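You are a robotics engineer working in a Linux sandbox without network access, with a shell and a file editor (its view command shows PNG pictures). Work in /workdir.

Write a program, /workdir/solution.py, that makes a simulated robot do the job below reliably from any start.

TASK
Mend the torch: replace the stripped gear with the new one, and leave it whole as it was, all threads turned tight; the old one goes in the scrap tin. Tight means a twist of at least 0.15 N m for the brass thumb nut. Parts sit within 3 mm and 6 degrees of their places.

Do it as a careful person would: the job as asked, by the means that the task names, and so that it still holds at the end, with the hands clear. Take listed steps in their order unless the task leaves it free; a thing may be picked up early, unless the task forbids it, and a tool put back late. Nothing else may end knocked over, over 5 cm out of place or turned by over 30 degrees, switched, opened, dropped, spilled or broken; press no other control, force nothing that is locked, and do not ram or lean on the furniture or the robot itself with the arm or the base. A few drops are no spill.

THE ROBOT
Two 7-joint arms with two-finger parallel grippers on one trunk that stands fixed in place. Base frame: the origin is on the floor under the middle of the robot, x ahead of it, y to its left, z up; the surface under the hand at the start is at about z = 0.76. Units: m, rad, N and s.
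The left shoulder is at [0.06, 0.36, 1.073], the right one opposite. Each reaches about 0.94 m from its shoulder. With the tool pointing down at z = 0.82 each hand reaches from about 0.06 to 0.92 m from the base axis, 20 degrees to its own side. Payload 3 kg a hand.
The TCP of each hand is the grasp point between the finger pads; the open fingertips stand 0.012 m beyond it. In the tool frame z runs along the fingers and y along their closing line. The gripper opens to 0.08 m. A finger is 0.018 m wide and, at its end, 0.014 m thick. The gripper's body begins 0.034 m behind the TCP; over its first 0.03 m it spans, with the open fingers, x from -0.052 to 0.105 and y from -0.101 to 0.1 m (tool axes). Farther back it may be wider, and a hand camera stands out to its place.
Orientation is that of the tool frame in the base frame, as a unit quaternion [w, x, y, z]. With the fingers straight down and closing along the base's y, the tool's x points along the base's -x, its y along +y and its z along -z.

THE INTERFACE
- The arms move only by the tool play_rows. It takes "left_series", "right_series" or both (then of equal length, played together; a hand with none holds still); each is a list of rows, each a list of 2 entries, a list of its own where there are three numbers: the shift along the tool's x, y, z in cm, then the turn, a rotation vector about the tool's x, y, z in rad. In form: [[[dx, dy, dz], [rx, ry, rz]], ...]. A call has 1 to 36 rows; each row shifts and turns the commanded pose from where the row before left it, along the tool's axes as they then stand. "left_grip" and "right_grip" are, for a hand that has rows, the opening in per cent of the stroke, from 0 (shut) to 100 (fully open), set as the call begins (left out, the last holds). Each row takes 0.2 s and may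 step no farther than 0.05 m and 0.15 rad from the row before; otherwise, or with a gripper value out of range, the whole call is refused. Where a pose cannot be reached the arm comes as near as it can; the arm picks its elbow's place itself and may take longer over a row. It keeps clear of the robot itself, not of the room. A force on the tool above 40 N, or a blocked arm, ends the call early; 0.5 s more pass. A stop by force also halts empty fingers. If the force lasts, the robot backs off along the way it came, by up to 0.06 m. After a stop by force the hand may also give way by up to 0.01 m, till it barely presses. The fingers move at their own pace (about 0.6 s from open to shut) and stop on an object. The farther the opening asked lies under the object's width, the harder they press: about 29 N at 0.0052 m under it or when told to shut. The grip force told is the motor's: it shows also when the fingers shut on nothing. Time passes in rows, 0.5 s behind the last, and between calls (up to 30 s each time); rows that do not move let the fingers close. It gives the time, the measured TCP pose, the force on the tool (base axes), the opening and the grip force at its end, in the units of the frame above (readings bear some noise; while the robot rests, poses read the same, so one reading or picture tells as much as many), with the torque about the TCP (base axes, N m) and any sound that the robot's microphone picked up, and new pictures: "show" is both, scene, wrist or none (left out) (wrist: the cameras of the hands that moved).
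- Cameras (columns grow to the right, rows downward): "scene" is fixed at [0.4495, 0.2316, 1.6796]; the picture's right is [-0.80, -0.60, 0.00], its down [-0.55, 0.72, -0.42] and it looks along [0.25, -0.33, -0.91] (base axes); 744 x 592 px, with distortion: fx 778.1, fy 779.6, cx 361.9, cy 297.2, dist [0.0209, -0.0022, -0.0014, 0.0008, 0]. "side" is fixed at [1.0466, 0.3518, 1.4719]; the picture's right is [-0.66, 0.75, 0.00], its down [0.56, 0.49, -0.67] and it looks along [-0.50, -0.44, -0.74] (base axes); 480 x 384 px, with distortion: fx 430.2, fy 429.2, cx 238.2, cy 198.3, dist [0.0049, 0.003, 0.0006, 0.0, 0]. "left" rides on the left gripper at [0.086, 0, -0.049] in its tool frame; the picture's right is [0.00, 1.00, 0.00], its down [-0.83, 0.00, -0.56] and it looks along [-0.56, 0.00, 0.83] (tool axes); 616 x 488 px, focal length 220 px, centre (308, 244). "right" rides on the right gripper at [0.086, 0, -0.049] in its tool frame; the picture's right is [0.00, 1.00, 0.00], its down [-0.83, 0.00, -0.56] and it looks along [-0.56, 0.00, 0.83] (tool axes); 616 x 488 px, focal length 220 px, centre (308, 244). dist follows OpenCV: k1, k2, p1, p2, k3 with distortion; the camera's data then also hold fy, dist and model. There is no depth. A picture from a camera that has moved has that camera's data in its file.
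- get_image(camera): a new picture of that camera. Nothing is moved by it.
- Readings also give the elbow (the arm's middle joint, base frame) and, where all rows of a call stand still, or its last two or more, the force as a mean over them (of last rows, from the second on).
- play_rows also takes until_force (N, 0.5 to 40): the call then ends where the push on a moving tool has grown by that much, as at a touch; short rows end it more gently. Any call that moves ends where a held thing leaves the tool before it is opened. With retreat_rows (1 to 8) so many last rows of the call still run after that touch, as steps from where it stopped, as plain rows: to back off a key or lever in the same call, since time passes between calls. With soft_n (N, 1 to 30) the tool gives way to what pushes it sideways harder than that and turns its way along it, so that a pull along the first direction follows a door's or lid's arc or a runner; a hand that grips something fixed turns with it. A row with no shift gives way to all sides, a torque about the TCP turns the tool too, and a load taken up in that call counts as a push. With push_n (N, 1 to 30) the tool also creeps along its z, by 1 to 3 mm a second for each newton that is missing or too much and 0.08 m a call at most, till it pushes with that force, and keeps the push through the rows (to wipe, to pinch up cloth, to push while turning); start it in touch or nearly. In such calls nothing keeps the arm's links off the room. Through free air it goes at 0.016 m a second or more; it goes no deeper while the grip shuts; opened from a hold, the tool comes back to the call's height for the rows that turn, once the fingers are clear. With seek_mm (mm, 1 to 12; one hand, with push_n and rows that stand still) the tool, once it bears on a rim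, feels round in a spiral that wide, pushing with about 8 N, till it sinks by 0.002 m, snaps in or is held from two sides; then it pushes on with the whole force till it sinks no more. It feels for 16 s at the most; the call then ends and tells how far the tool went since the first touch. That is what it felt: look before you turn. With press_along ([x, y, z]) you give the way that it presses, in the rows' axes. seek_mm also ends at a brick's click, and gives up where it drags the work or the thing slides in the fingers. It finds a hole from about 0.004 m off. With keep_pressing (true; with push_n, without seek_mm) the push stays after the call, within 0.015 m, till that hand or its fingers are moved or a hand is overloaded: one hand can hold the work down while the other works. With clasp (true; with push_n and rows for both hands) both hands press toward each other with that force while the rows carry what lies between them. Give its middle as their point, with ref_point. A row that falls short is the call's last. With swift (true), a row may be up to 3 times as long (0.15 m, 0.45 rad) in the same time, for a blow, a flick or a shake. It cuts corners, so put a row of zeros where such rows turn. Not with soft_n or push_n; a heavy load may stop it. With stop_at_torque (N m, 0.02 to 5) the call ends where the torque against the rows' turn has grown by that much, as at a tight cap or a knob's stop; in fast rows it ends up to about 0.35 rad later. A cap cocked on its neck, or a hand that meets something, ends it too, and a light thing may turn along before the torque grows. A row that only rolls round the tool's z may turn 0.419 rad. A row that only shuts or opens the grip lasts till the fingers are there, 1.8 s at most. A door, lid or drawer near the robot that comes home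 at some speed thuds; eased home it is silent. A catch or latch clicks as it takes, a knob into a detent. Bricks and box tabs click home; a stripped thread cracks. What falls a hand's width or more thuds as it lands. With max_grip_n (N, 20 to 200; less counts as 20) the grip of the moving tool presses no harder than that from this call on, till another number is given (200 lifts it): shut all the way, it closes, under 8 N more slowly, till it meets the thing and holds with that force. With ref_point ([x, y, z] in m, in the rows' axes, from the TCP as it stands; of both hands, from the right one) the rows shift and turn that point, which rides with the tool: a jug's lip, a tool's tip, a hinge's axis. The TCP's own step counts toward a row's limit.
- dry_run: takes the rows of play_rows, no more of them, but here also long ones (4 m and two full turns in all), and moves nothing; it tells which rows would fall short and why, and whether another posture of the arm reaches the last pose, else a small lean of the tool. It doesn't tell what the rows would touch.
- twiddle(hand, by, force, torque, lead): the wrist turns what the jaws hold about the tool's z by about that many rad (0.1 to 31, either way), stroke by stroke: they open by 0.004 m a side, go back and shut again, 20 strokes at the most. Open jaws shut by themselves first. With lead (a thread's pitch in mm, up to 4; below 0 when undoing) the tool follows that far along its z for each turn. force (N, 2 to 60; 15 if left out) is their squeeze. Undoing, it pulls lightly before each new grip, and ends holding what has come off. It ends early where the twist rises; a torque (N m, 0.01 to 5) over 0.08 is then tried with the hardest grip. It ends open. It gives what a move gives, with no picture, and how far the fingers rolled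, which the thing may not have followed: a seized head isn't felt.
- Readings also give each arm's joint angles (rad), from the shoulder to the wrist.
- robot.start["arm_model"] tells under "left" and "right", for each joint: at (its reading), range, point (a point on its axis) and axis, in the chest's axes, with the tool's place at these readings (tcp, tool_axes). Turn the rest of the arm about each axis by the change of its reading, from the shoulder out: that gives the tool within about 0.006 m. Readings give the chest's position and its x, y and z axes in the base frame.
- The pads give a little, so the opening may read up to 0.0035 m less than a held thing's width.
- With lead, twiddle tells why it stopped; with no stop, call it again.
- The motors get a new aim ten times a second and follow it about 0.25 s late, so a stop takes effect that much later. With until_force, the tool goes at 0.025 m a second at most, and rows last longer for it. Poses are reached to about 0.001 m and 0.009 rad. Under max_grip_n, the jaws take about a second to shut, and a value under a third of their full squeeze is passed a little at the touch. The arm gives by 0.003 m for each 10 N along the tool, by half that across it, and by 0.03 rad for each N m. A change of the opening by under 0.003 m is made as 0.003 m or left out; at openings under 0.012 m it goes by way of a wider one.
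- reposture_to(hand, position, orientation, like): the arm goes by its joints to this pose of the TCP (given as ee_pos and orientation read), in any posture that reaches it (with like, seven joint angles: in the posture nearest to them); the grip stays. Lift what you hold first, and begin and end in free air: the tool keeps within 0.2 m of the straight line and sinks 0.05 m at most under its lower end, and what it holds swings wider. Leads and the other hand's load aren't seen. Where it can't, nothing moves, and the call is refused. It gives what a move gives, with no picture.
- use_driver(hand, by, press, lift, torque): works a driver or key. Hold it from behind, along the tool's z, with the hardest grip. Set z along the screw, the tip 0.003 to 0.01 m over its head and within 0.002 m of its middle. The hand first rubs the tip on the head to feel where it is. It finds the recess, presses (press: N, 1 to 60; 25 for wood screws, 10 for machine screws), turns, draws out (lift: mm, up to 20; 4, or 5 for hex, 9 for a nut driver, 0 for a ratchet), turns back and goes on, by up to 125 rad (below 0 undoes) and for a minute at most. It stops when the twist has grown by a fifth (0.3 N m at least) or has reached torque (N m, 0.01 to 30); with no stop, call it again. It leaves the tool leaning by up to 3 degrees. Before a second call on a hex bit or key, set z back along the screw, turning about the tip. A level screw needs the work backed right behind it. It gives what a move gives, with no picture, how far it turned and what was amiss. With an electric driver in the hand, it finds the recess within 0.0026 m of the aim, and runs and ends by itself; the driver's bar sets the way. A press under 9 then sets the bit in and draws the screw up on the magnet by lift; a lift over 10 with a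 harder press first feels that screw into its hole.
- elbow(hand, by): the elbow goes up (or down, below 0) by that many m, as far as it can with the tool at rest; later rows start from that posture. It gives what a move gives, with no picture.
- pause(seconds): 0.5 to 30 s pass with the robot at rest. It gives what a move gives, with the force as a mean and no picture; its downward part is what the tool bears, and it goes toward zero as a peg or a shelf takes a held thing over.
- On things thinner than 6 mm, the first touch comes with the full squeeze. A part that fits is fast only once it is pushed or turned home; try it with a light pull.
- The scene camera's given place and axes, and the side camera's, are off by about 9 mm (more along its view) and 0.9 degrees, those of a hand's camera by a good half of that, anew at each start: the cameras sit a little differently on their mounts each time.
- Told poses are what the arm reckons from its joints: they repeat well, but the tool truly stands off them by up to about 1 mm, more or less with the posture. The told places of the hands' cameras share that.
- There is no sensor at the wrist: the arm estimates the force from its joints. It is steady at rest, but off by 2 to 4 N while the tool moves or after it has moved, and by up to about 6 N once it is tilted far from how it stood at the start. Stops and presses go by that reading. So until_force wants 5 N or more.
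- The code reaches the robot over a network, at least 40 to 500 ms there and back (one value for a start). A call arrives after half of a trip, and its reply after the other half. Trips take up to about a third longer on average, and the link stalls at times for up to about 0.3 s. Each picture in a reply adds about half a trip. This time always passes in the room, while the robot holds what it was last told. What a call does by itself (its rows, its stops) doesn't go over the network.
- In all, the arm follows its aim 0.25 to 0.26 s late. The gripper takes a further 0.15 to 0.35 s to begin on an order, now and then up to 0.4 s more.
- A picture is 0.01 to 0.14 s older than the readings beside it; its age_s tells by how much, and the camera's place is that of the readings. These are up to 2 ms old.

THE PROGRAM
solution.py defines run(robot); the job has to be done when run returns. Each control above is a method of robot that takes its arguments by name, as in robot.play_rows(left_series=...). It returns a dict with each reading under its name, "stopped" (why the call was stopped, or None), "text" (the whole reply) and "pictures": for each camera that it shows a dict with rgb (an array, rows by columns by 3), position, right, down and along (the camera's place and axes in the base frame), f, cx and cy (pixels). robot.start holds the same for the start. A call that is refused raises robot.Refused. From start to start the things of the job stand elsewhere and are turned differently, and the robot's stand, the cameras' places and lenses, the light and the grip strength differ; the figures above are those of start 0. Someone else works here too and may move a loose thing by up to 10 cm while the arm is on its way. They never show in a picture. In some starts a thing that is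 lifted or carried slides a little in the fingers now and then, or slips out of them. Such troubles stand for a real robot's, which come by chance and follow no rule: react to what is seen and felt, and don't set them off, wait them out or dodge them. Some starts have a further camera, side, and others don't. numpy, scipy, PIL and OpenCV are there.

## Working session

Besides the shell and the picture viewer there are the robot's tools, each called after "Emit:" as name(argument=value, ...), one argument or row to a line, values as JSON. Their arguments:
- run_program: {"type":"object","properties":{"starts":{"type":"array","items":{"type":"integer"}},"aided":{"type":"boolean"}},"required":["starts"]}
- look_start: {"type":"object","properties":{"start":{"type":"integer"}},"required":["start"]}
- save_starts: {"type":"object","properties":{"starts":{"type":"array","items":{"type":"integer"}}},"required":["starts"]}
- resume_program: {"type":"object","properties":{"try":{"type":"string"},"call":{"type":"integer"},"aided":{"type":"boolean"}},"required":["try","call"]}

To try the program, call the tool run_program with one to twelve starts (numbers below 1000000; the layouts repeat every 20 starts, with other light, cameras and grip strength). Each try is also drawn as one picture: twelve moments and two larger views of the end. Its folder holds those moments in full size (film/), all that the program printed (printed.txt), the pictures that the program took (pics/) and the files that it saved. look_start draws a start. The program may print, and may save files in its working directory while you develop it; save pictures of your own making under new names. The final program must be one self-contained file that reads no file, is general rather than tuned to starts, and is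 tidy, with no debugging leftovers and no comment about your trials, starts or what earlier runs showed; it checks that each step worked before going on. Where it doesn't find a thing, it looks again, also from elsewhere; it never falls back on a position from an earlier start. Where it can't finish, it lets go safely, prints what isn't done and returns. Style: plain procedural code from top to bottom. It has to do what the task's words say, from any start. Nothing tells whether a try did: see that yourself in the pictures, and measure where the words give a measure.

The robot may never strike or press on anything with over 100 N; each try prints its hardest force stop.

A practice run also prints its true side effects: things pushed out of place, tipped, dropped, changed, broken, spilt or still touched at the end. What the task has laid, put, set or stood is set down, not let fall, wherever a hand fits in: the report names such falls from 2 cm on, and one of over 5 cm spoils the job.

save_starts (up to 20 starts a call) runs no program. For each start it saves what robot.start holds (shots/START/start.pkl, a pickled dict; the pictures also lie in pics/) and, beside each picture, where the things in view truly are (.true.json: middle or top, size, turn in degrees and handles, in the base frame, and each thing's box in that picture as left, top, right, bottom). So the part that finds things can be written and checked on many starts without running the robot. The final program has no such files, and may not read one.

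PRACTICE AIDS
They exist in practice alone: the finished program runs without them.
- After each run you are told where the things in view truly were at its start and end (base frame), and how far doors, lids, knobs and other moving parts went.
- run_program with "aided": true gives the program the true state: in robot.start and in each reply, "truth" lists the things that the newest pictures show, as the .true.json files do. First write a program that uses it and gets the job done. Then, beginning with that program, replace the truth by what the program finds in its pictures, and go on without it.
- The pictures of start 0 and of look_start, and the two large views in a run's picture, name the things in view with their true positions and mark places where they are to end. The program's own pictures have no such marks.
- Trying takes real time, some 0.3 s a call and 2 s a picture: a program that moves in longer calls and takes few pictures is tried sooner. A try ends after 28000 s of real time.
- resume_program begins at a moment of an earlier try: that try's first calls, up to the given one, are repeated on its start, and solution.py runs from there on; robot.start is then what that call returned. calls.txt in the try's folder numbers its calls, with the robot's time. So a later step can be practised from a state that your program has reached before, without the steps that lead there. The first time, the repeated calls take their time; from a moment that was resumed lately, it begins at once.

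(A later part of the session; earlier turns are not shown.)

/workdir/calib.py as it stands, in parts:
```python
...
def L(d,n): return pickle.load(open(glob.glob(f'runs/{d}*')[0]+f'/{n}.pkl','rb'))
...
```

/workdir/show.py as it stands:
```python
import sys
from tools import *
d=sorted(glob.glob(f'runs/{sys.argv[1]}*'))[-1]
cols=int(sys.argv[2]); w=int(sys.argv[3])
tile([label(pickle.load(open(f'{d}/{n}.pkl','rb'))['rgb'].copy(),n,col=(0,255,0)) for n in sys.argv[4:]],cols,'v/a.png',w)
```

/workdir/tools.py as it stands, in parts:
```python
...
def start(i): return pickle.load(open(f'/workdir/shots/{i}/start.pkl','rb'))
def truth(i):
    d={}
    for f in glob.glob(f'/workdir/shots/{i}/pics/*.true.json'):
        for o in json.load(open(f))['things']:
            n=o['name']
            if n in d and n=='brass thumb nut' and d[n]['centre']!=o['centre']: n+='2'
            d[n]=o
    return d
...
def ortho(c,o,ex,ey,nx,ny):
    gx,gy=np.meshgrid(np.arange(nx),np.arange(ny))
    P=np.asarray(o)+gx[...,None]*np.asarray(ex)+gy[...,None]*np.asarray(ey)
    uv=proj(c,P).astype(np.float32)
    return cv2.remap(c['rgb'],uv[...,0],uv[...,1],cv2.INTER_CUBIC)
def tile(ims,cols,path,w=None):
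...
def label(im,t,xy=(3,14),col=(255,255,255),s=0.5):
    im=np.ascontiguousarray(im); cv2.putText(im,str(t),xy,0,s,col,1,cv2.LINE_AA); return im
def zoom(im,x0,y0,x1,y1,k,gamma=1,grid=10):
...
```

```bash
cd /workdir && cut -c1-190 runs/010_start14/printed.txt | head -42; python show.py 010 3 616 g0 g2 g5 h0 h3 h5 i0 i1 i2
```

```text
[594.1] grip left p=[0.8007 0.53   0.7823] yaw=0.0 z=[ 0.006 -0.004] F=[-0.2, 1.6, 0.1] T=[-0.18, 0.08, -0.15] w=0.0 g=30.3 stop=None []
[604.3] gear0 left p=[0.7804 0.2478 0.7969] yaw=-83.0 z=[0.0053 0.006 ] F=[0.3, -0.2, 1.0] T=[-0.1, 0.02, 0.03] w=0.0 g=31.2 stop=stopped in row 9 (left hand): the force on the tool changed 
     torch body [0.775, 0.265, 0.792] [0.239, 0.072, 0.064] yaw -83.0 tilt 0 [0.76, 0.824]
     stripped gear [0.888, 0.49, 0.769] [0.036, 0.036, 0.018] yaw -40.0 tilt 0 [0.76, 0.778]
[608.4] gear1 left p=[0.7785 0.2469 0.797 ] yaw=-83.0 z=[0.0053 0.006 ] F=[-0.7, -1.2, 1.4] T=[0.27, -0.19, 0.0] w=0.0 g=30.2 stop=stopped in row 9 (left hand): the force on the tool changed
     torch body [0.775, 0.265, 0.792] [0.239, 0.072, 0.064] yaw -83.0 tilt 0 [0.76, 0.824]
     stripped gear [0.888, 0.49, 0.769] [0.036, 0.036, 0.018] yaw -40.0 tilt 0 [0.76, 0.778]
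[609.8] grip left p=[0.7776 0.2468 0.7972] yaw=-83.0 z=[0.004  0.0045] F=[-0.1, -1.1, 1.5] T=[0.18, -0.15, -0.02] w=0.0251 g=0.1 stop=None []
     torch body [0.775, 0.265, 0.792] [0.239, 0.072, 0.064] yaw -83.0 tilt 0 [0.76, 0.824]
     stripped gear [0.888, 0.49, 0.769] [0.036, 0.036, 0.018] yaw -40.0 tilt 0 [0.76, 0.778]
[612.0] grip left p=[0.7776 0.2468 0.7972] yaw=-83.0 z=[0.004  0.0045] F=[-0.1, -1.1, 1.5] T=[0.18, -0.15, -0.03] w=0.0 g=32.0 stop=None []
[615.8] gear2 left p=[0.7776 0.2464 0.7972] yaw=-83.0 z=[0.004  0.0045] F=[-2.3, 1.2, 1.3] T=[-0.14, -0.3, -0.15] w=0.0 g=31.1 stop=stopped in row 8 (left hand): the force on the tool change
     torch body [0.775, 0.265, 0.792] [0.239, 0.072, 0.064] yaw -83.0 tilt 0 [0.76, 0.824]
     stripped gear [0.888, 0.49, 0.769] [0.036, 0.036, 0.018] yaw -40.0 tilt 0 [0.76, 0.778]
[619.7] gear3 left p=[0.7758 0.2466 0.7969] yaw=-83.0 z=[0.0053 0.006 ] F=[0.1, 1.6, 1.3] T=[-0.3, 0.07, -0.15] w=0.0 g=31.3 stop=stopped in row 8 (left hand): the force on the tool changed 
     torch body [0.776, 0.265, 0.792] [0.239, 0.072, 0.064] yaw -83.0 tilt 0 [0.76, 0.824]
     stripped gear [0.888, 0.49, 0.769] [0.036, 0.036, 0.018] yaw -40.0 tilt 0 [0.76, 0.778]
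[621.2] grip left p=[0.7758 0.2466 0.7968] yaw=-83.0 z=[0.004  0.0045] F=[0.2, 1.7, 1.1] T=[-0.31, 0.06, -0.16] w=0.0251 g=0.2 stop=None []
[622.4] go left p=[0.7759 0.2478 0.8762] yaw=-83.1 z=[0.004  0.0045] F=[-3.0, 1.0, 1.0] T=[-0.06, -0.3, 0.1] w=0.0251 g=0.1 stop=None []
     torch body [0.776, 0.265, 0.792] [0.239, 0.072, 0.064] yaw -83.0 tilt 0 [0.76, 0.824]
     stripped gear [0.888, 0.49, 0.769] [0.036, 0.036, 0.018] yaw -40.0 tilt 0 [0.76, 0.778]
[632.2] grip left p=[0.7997 0.4601 0.7827] yaw=0.2 z=[ 0.    -0.004] F=[-0.9, 1.4, -0.7] T=[-0.08, -0.01, 0.01] w=0.0211 g=16.3 stop=None []
[640.8] br0 left p=[0.7779 0.2629 0.8131] yaw=7.0 z=[-0.0021  0.0019] F=[0.1, 0.9, 1.7] T=[-0.02, -0.06, -0.01] w=0.0211 g=16.9 stop=stopped in row 8 (left hand): the force on the tool chang
     torch body [0.776, 0.265, 0.792] [0.239, 0.072, 0.064] yaw -82.0 tilt 0 [0.76, 0.824]
     blue gear bridge [0.777, 0.262, 0.798] [0.038, 0.064, 0.015] yaw -83.0 tilt 0 [0.791, 0.806]
[644.5] br1 left p=[0.7744 0.2601 0.8225] yaw=7.0 z=[-0.0021  0.0019] F=[-1.3, -0.3, 1.0] T=[0.24, -0.17, 0.1] w=0.0211 g=16.6 stop=stopped in row 7 (left hand): the force on the tool change
     torch body [0.776, 0.265, 0.792] [0.239, 0.072, 0.064] yaw -83.0 tilt 0 [0.76, 0.824]
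     blue gear bridge [0.774, 0.26, 0.808] [0.038, 0.064, 0.015] yaw -83.0 tilt 0 [0.8, 0.815]
[648.5] br2 left p=[0.7756 0.2623 0.8132] yaw=7.0 z=[-0.0021  0.0019] F=[0.0, 0.2, 1.0] T=[-0.04, -0.03, -0.06] w=0.0211 g=17.3 stop=stopped in row 8 (left hand): the force on the tool chang
     torch body [0.775, 0.265, 0.792] [0.239, 0.072, 0.064] yaw -83.0 tilt 0 [0.76, 0.824]
     blue gear bridge [0.775, 0.262, 0.798] [0.038, 0.064, 0.015] yaw -83.0 tilt 0 [0.791, 0.806]
[652.5] br3 left p=[0.7734 0.2622 0.8129] yaw=7.0 z=[-0.0021  0.0019] F=[-0.9, 0.8, 1.3] T=[-0.08, -0.22, -0.02] w=0.0211 g=16.8 stop=stopped in row 8 (left hand): the force on the tool chan
     torch body [0.773, 0.265, 0.792] [0.239, 0.072, 0.064] yaw -84.0 tilt 0 [0.76, 0.824]
     blue gear bridge [0.773, 0.261, 0.798] [0.038, 0.064, 0.015] yaw -83.0 tilt 0 [0.791, 0.806]
[654.0] grip left p=[0.7735 0.2623 0.8128] yaw=7.0 z=[-0.0021  0.0019] F=[-2.0, 0.8, 0.8] T=[-0.09, -0.32, -0.01] w=0.0321 g=0.1 stop=None []
[655.3] go left p=[0.7735 0.2624 0.893 ] yaw=7.0 z=[-0.0021  0.0019] F=[1.1, 0.3, 1.6] T=[-0.18, 0.05, -0.12] w=0.0321 g=0.1 stop=None []
     torch body [0.773, 0.266, 0.792] [0.239, 0.072, 0.064] yaw -84.0 tilt 0 [0.76, 0.824]
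     blue gear bridge [0.773, 0.263, 0.798] [0.038, 0.064, 0.015] yaw -83.0 tilt 0 [0.791, 0.806]
[665.4] grip left p=[0.7202 0.0497 0.8139] yaw=-90.0 z=[0.0042 0.0014] F=[-1.7, 0.7, 2.4] T=[0.25, -0.13, 0.04] w=0.0135 g=36.5 stop=None []
     torch body [0.773, 0.266, 0.792] [0.239, 0.072, 0.064] yaw -84.0 tilt 0 [0.76, 0.824]
     torch cover [0.776, 0.24, 0.858] [0.185, 0.072, 0.052] yaw -83.0 tilt 0 [0.831, 0.884]
     torch crank [0.764, 0.213, 0.898] [0.051, 0.02, 0.032] yaw -176.0 tilt 0 [0.882, 0.914]
```

View /workdir/v/a.png

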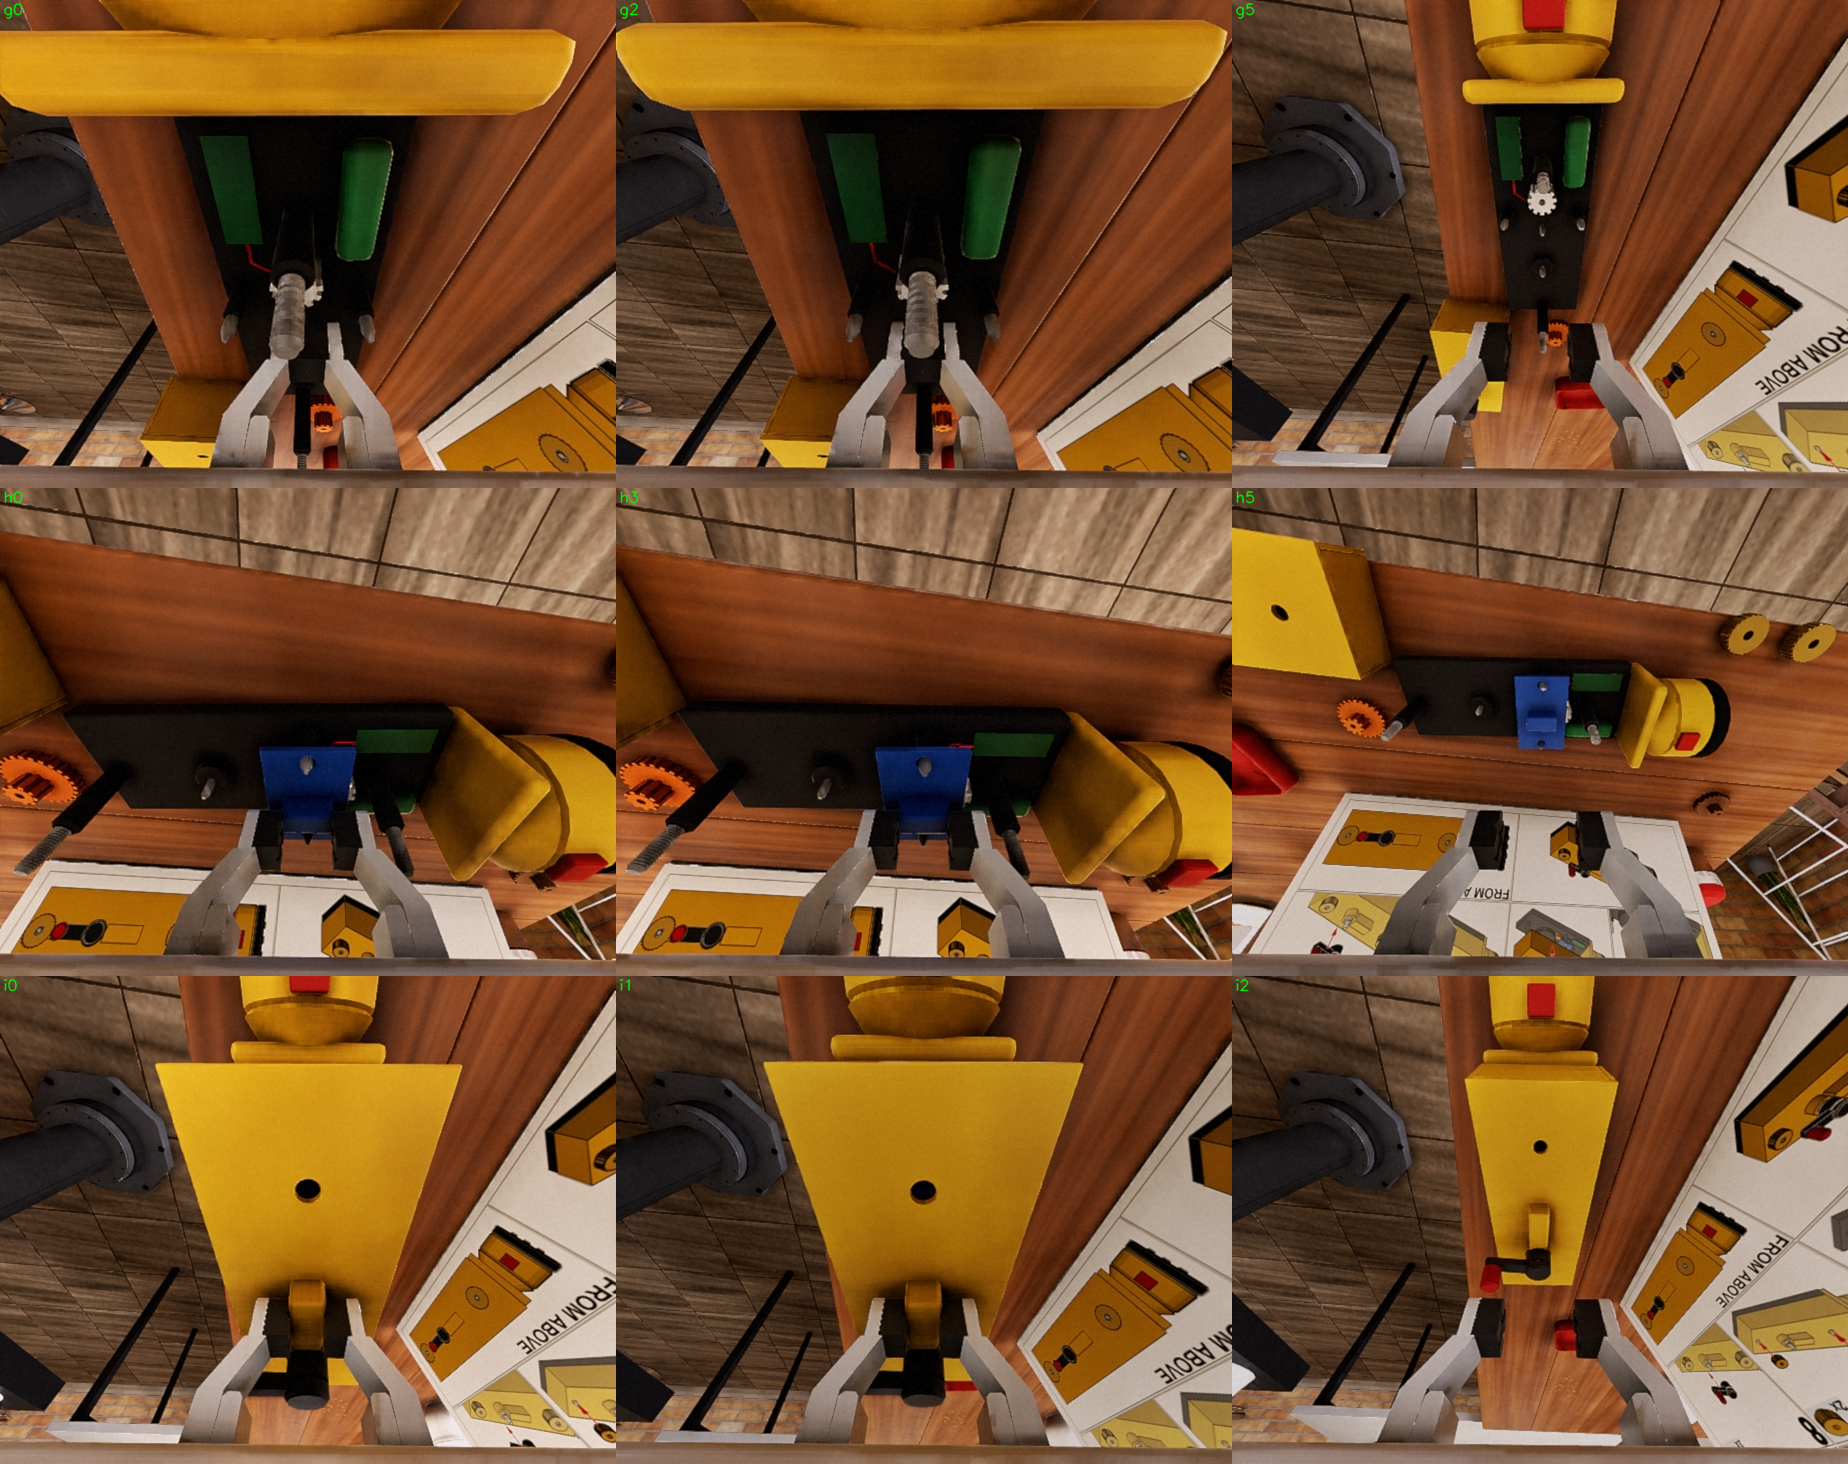

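```bash
cd /workdir && python -c "
from calib import *
a=zoom(L('010','i1s')['rgb'],120,120,330,290,4,.8,0)
b=zoom(L('008','e0')['rgb'],330,160,590,340,4,.6)
c=zoom(L('008','e2')['rgb'],250,120,510,340,4,.6)
d=zoom(L('008','e6')['rgb'],180,0,440,220,4,.6)
tile([a,b,c,d],2,'v/a.png')"
```

```text
(no output)
```

View /workdir/v/a.png

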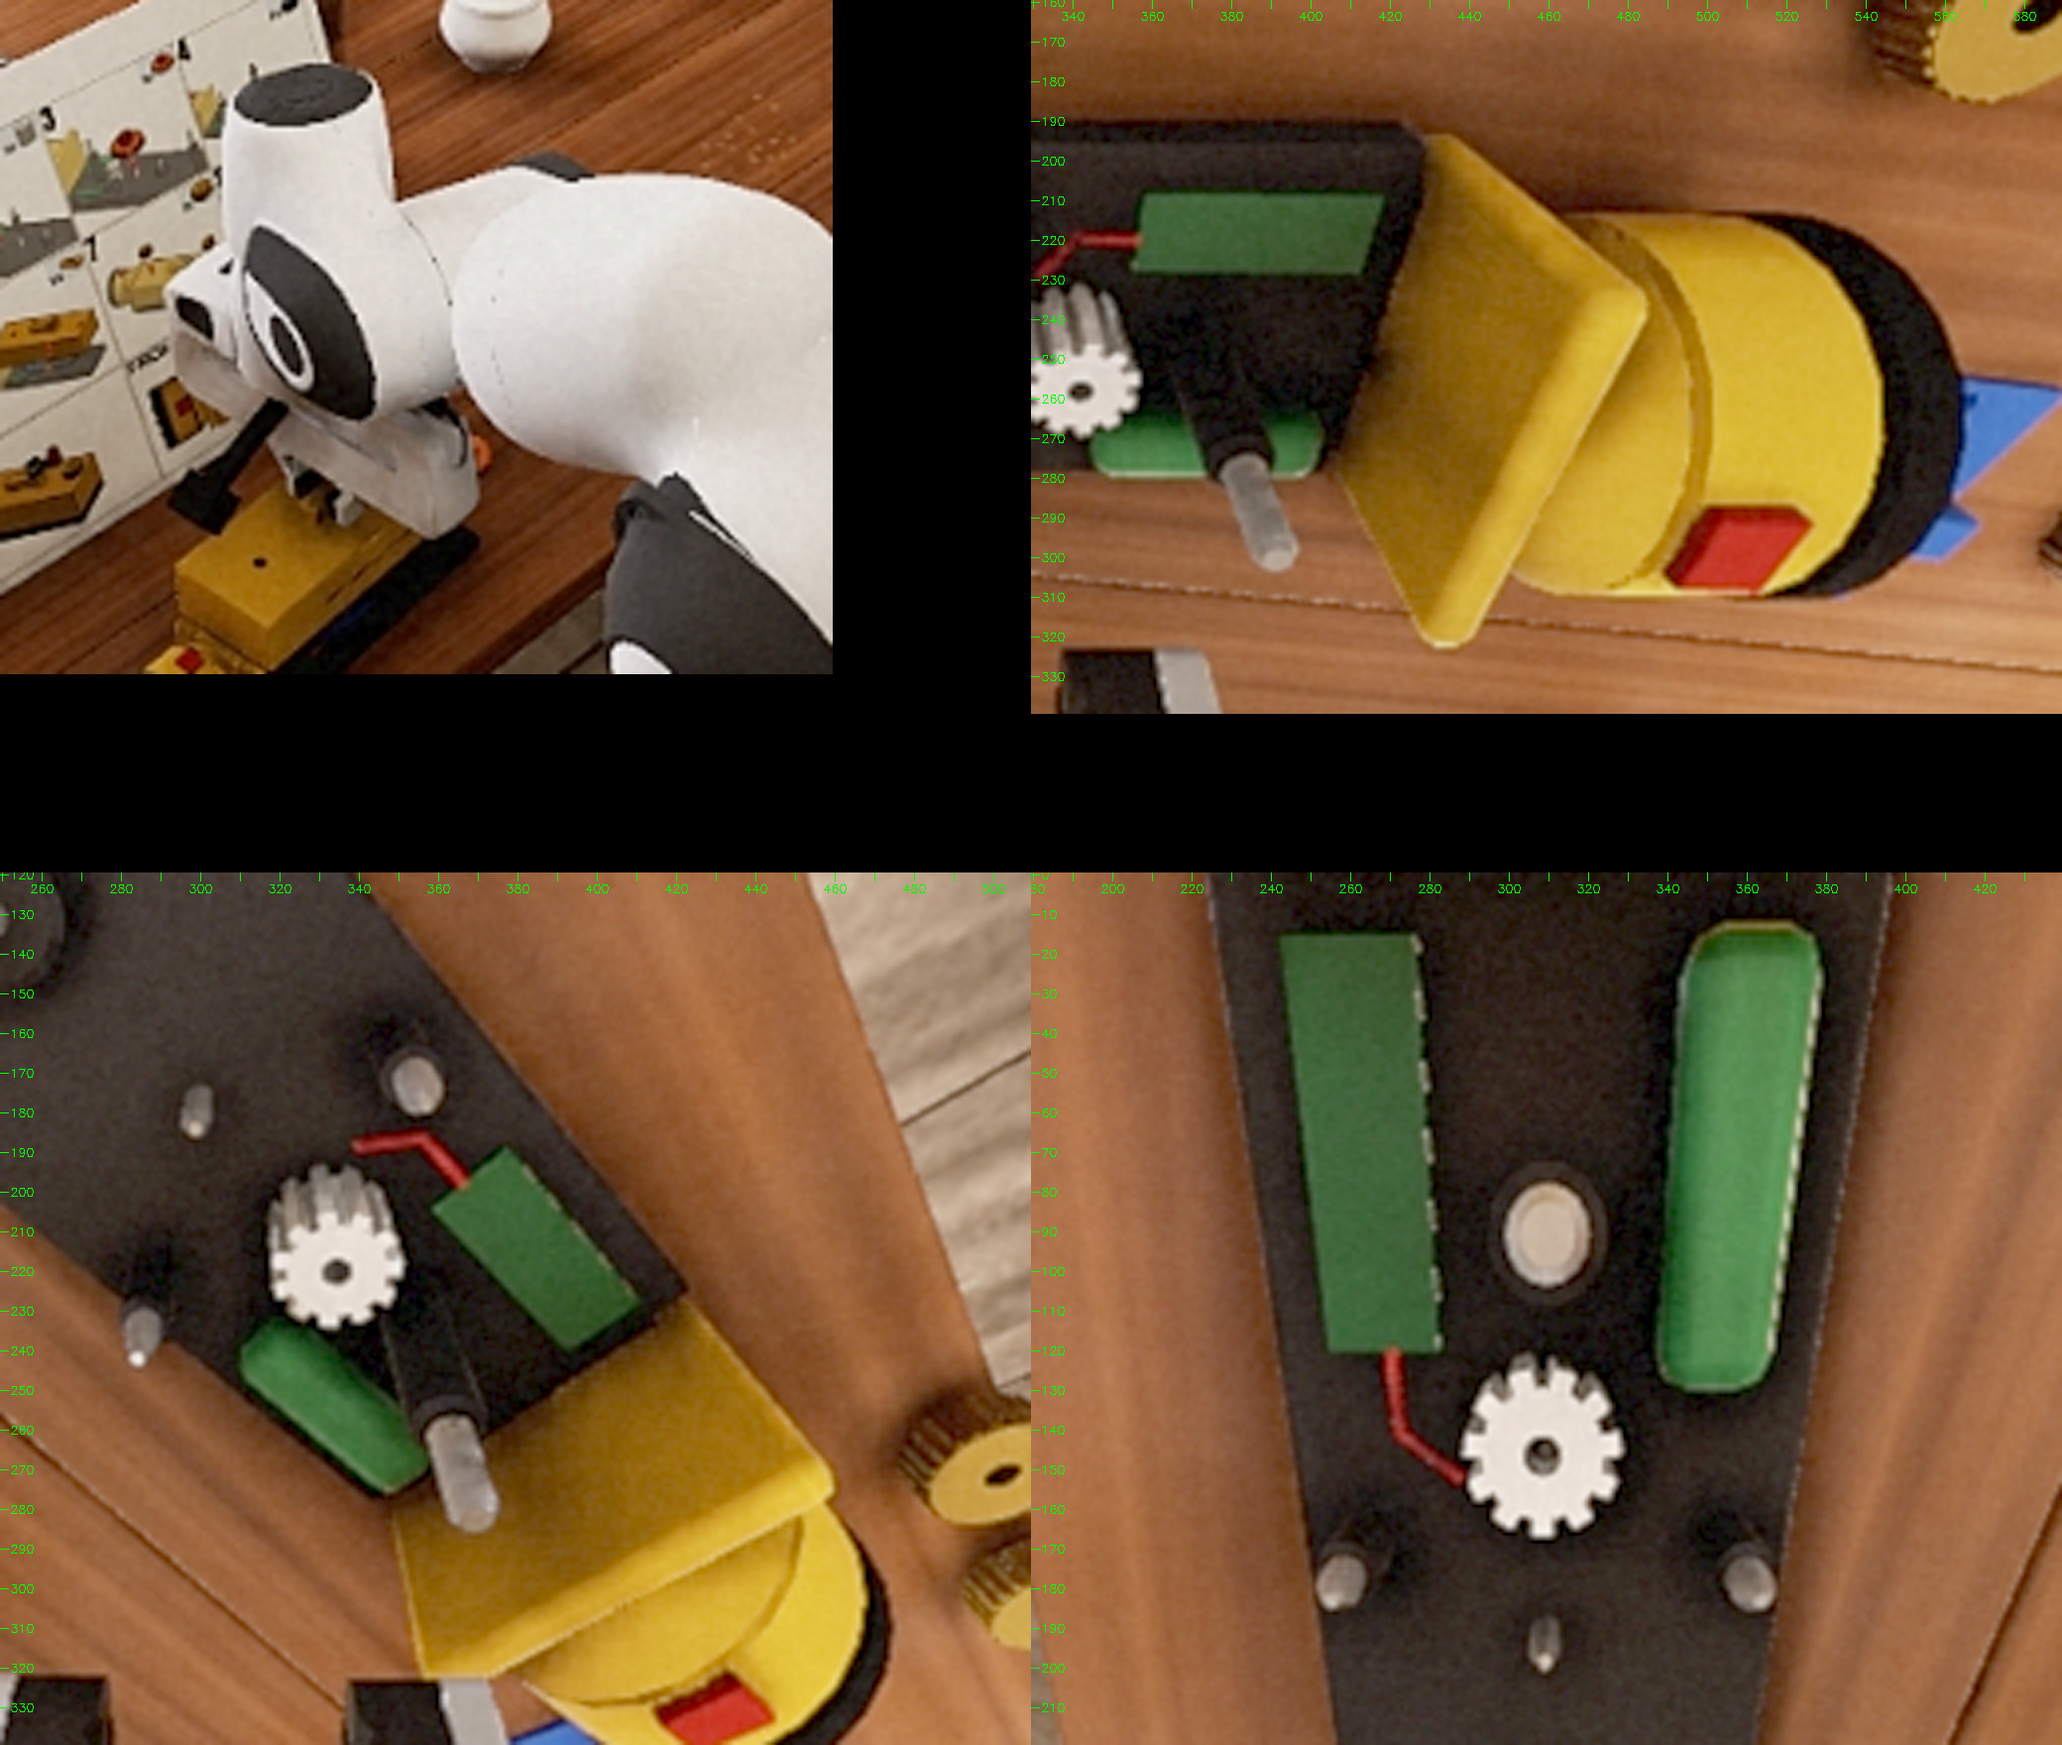

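```bash
cd /workdir
ls runs/005_start14 runs/004_start14 runs/006_start14; python -c "
from calib import *
Z=lambda r,n,*b: label(zoom(L(r,n)['rgb'],*b,4,.7),n,(200,40),(0,255,0))
tile([Z('008','d2',210,250,410,420),Z('008','d3',210,250,410,420),Z('008','d5',210,180,410,350),Z('008','b2',210,250,410,420),Z('008','b3',210,250,410,420),Z('008','b5',210,170,410,340)],3,'v/a.png',660)"
```

```text
runs/004_start14:
a0.pkl
a1.pkl
a2.pkl
a3.pkl
a4.pkl
calls.txt
film
film.png
pics
printed.txt
solution.py

runs/005_start14:
a0.pkl
a1.pkl
b0.pkl
calls.txt
film
film.png
pics
printed.txt
solution.py

runs/006_start14:
a0.pkl
a1.pkl
a2.pkl
b0.pkl
b1.pkl
b2.pkl
c0.pkl
c1.pkl
c2.pkl
c3.pkl
calls.txt
d0.pkl
d1.pkl
film
film.png
pics
printed.txt
s0.pkl
s1.pkl
s2.pkl
s3.pkl
solution.py
tmp.pkl
```

View /workdir/v/a.png

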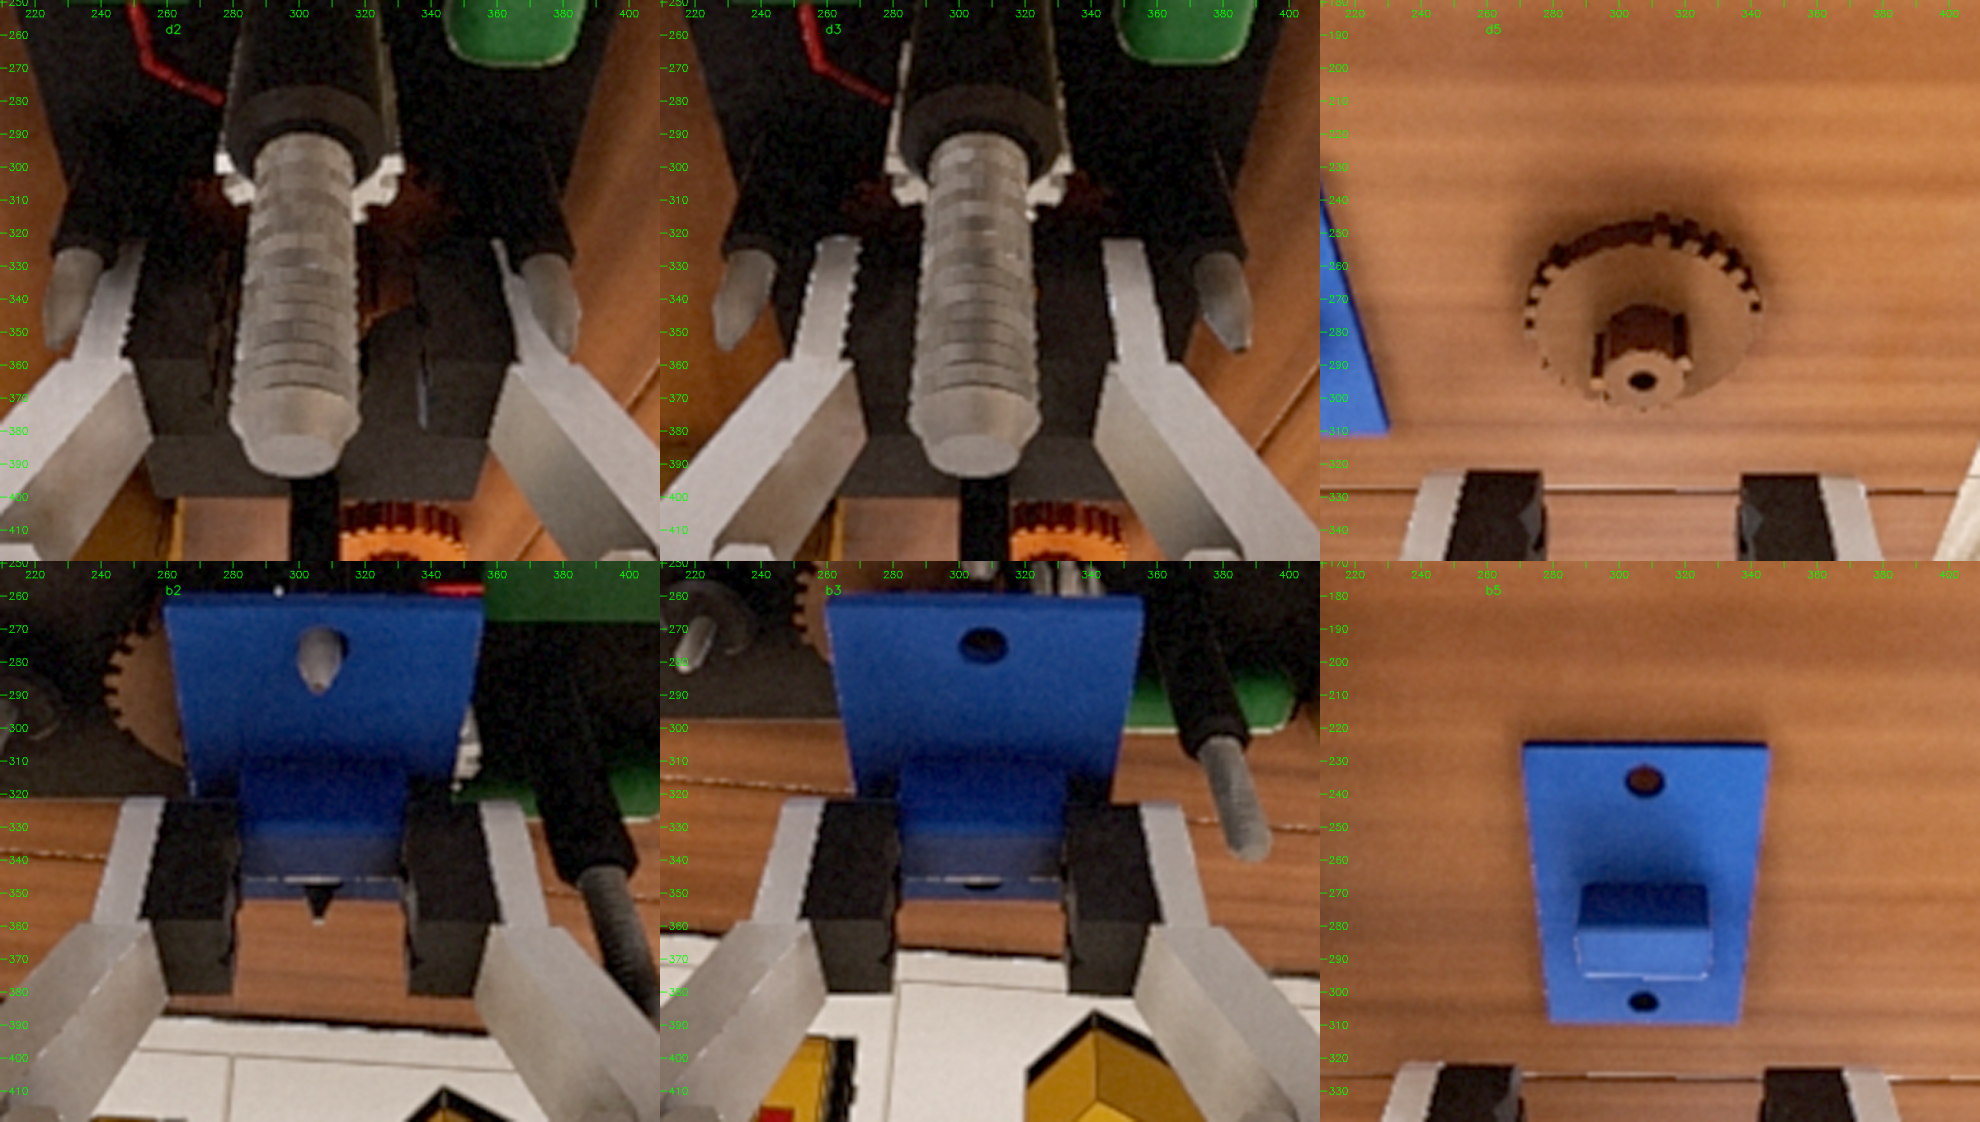

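```bash
cd /workdir && python -c "
from tools import *
ims=[]
for i in range(20):
    s=start(i); c=s['pictures']['scene']; 
    o=ortho(c,[1.1,.7,.76],[0,-.0025,0],[-.0025,0,0],480,280)
    o=np.ascontiguousarray(o)
    for sy,col in ((.36,(0,255,0)),(-.36,(0,255,255))): cv2.circle(o,(int((.7-sy)/.0025),int((1.1-.06)/.0025)),int(.79/.0025),col,1)
    ims.append(label(o,i,col=(0,255,0)))
tile(ims,4,'v/a.png')"
```

```text
(no output)
```

View /workdir/v/a.png

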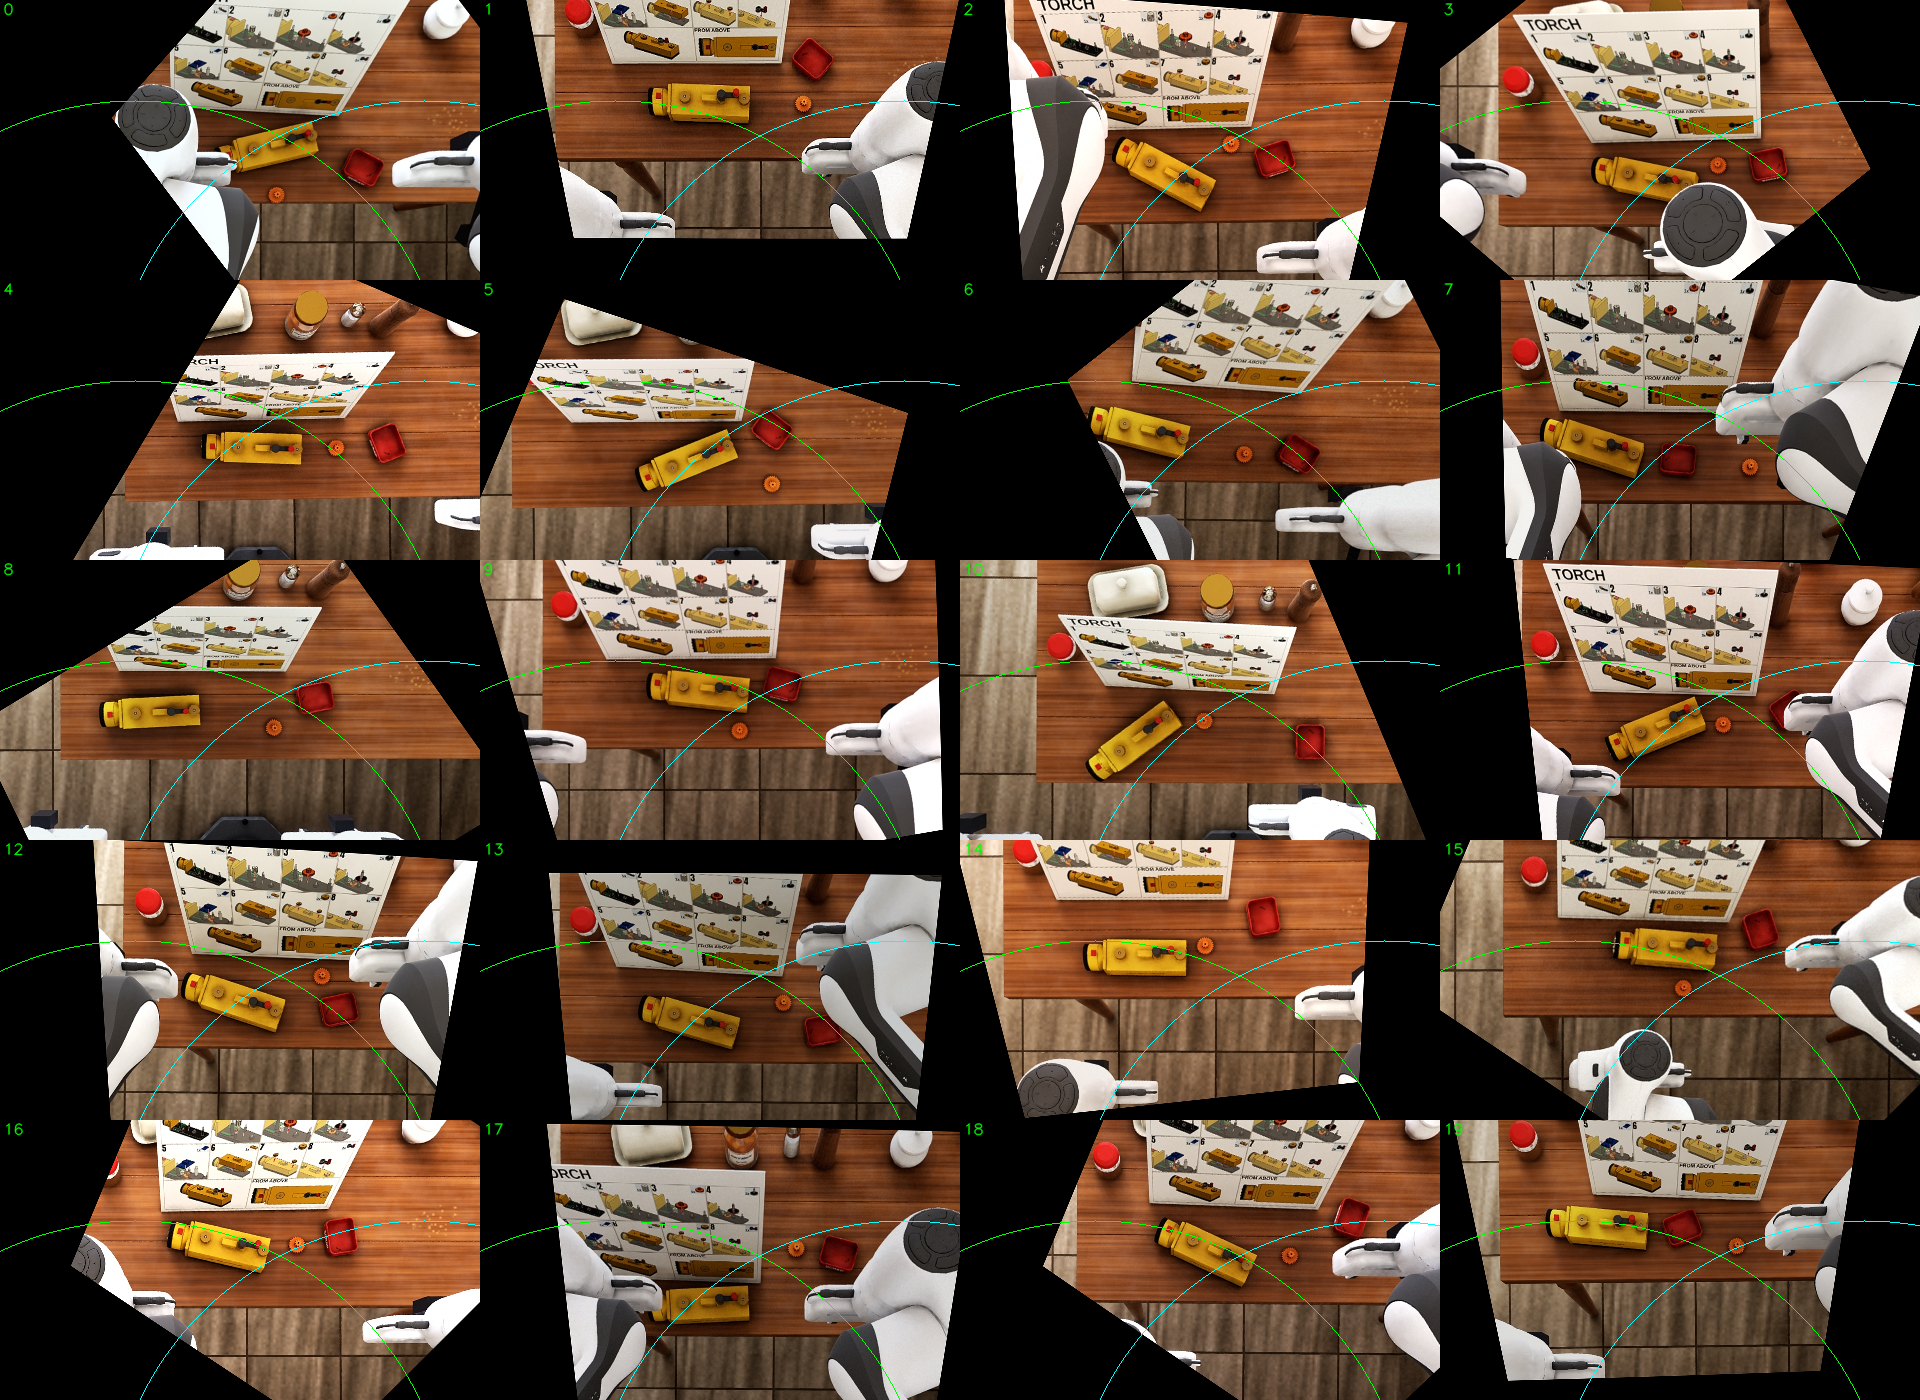

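```bash
cd /workdir && python -c "
from tools import *
from scipy.spatial.transform import Rotation as Rot
np.set_printoptions(precision=2,suppress=True,linewidth=200)
for i in range(20):
    s=start(i); t=truth(i); o=[]
    for h in ('left','right'):
        q=s[h+'_orientation']; R=Rot.from_quat([q[1],q[2],q[3],q[0]]).as_matrix()
        o+=[np.array(s[h+'_ee_pos']),round(float(np.degrees(np.arctan2(-R[1,0],-R[0,0])))),round(float(R[2,2]),2),np.array(s[h+'_joint angles'])[[1,6]]]
    print(i,*o,t['leaflet']['centre'][:2] if 'leaflet' in t else None,t['torch body']['centre'][2],t['torch body']['size'])
"; python -c "
from calib import *
Z=lambda r,n,*b: label(zoom(L(r,n)['rgb'],*b,3,.8,20),n,(200,40),(0,255,0))
tile([Z('009_start2','t0',60,120,560,330),Z('009_start2','t5',100,90,600,300),Z('009_start8','t7',60,140,560,350)],1,'v/a.png')"
```

```text
0 [0.58 0.26 1.06] 0 -1.0 [-0.03  0.19] [ 0.57 -0.18  1.1 ] 0 -1.0 [-0.03  0.34] [0.883, 0.051] 0.792 [0.239, 0.072, 0.064]
1 [0.46 0.24 1.11] 0 -1.0 [-0.45  0.22] [ 0.58 -0.16  1.05] 0 -1.0 [0.04 0.38] None 0.792 [0.239, 0.072, 0.064]
2 [0.59 0.35 1.12] 0 -1.0 [-0.1   0.03] [ 0.41 -0.06  1.09] 0 -1.0 [-0.28  0.68] [0.831, 0.187] 0.792 [0.239, 0.072, 0.064]
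3 [0.55 0.4  1.01] 0 -1.0 [-0.09 -0.07] [ 0.41 -0.06  1.11] 0 -1.0 [-0.3   0.68] [0.816, 0.108] 0.792 [0.239, 0.072, 0.064]
4 [0.5  0.25 1.08] 0 -1.0 [-0.3   0.21] [ 0.57 -0.29  1.08] 0 -1.0 [-0.11  0.14] [0.81, 0.053] 0.792 [0.239, 0.072, 0.064]
5 [0.42 0.3  1.03] 0 -1.0 [-0.52  0.12] [ 0.55 -0.15  1.07] 0 -1.0 [-0.04  0.4 ] [0.819, 0.239] 0.792 [0.239, 0.072, 0.064]
6 [0.52 0.36 1.01] 0 -1.0 [-0.19  0.01] [ 0.48 -0.05  1.03] 0 -1.0 [-0.03  0.63] [0.889, 0.045] 0.792 [0.239, 0.072, 0.064]
7 [0.46 0.39 1.06] 0 -1.0 [-0.42 -0.08] [ 0.54 -0.02  1.08] 0 -1.0 [0.12 0.62] [0.827, 0.19] 0.792 [0.239, 0.072, 0.064]
8 [0.5  0.46 1.04] 0 -1.0 [-0.25 -0.24] [ 0.48 -0.05  1.01] 0 -1.0 [0.01 0.64] None 0.792 [0.239, 0.072, 0.064]
9 [0.57 0.38 1.1 ] 0 -1.0 [-0.12 -0.03] [ 0.59 -0.19  1.07] 0 -1.0 [0.04 0.32] None 0.792 [0.239, 0.072, 0.064]
10 [0.5  0.41 1.09] 0 -1.0 [-0.35 -0.11] [ 0.53 -0.11  1.03] 0 -1.0 [-0.    0.48] [0.841, 0.115] 0.792 [0.239, 0.072, 0.064]
11 [0.47 0.28 1.02] 0 -1.0 [-0.32  0.16] [ 0.59 -0.21  1.02] 0 -1.0 [0.07 0.28] [0.841, 0.111] 0.792 [0.239, 0.072, 0.064]
12 [0.63 0.28 1.04] 0 -1.0 [0.11 0.14] [ 0.64 -0.18  1.07] 0 -1.0 [0.18 0.3 ] [0.879, 0.014] 0.792 [0.239, 0.072, 0.064]
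13 [0.43 0.28 1.02] 0 -1.0 [-0.46  0.16] [ 0.66 -0.15  1.07] 0 -1.0 [0.28 0.36] [0.835, 0.141] 0.792 [0.239, 0.072, 0.064]
14 [0.46 0.29 1.01] 0 -1.0 [-0.35  0.14] [ 0.59 -0.13  1.08] 0 -1.0 [0.09 0.42] None 0.792 [0.239, 0.072, 0.064]
15 [0.45 0.29 1.06] 0 -1.0 [-0.47  0.15] [ 0.68 -0.12  1.01] 0 -1.0 [0.39 0.39] [0.94, 0.202] 0.792 [0.239, 0.072, 0.064]
16 [0.56 0.36 1.04] 0 -1.0 [-0.09  0.01] [ 0.53 -0.17  1.02] 0 -1.0 [-0.05  0.38] None 0.792 [0.239, 0.072, 0.064]
17 [0.52 0.27 1.04] 0 -1.0 [-0.19  0.17] [ 0.5  -0.16  1.09] 0 -1.0 [-0.22  0.4 ] [0.739, 0.21] 0.792 [0.239, 0.072, 0.064]
18 [0.47 0.22 1.03] 0 -1.0 [-0.31  0.28] [ 0.63 -0.19  1.07] 0 -1.0 [0.14 0.3 ] [0.944, 0.007] 0.792 [0.239, 0.072, 0.064]
19 [0.44 0.33 1.08] 0 -1.0 [-0.53  0.06] [ 0.64 -0.11  1.08] 0 -1.0 [0.24 0.42] [0.96, 0.099] 0.792 [0.239, 0.072, 0.064]
```

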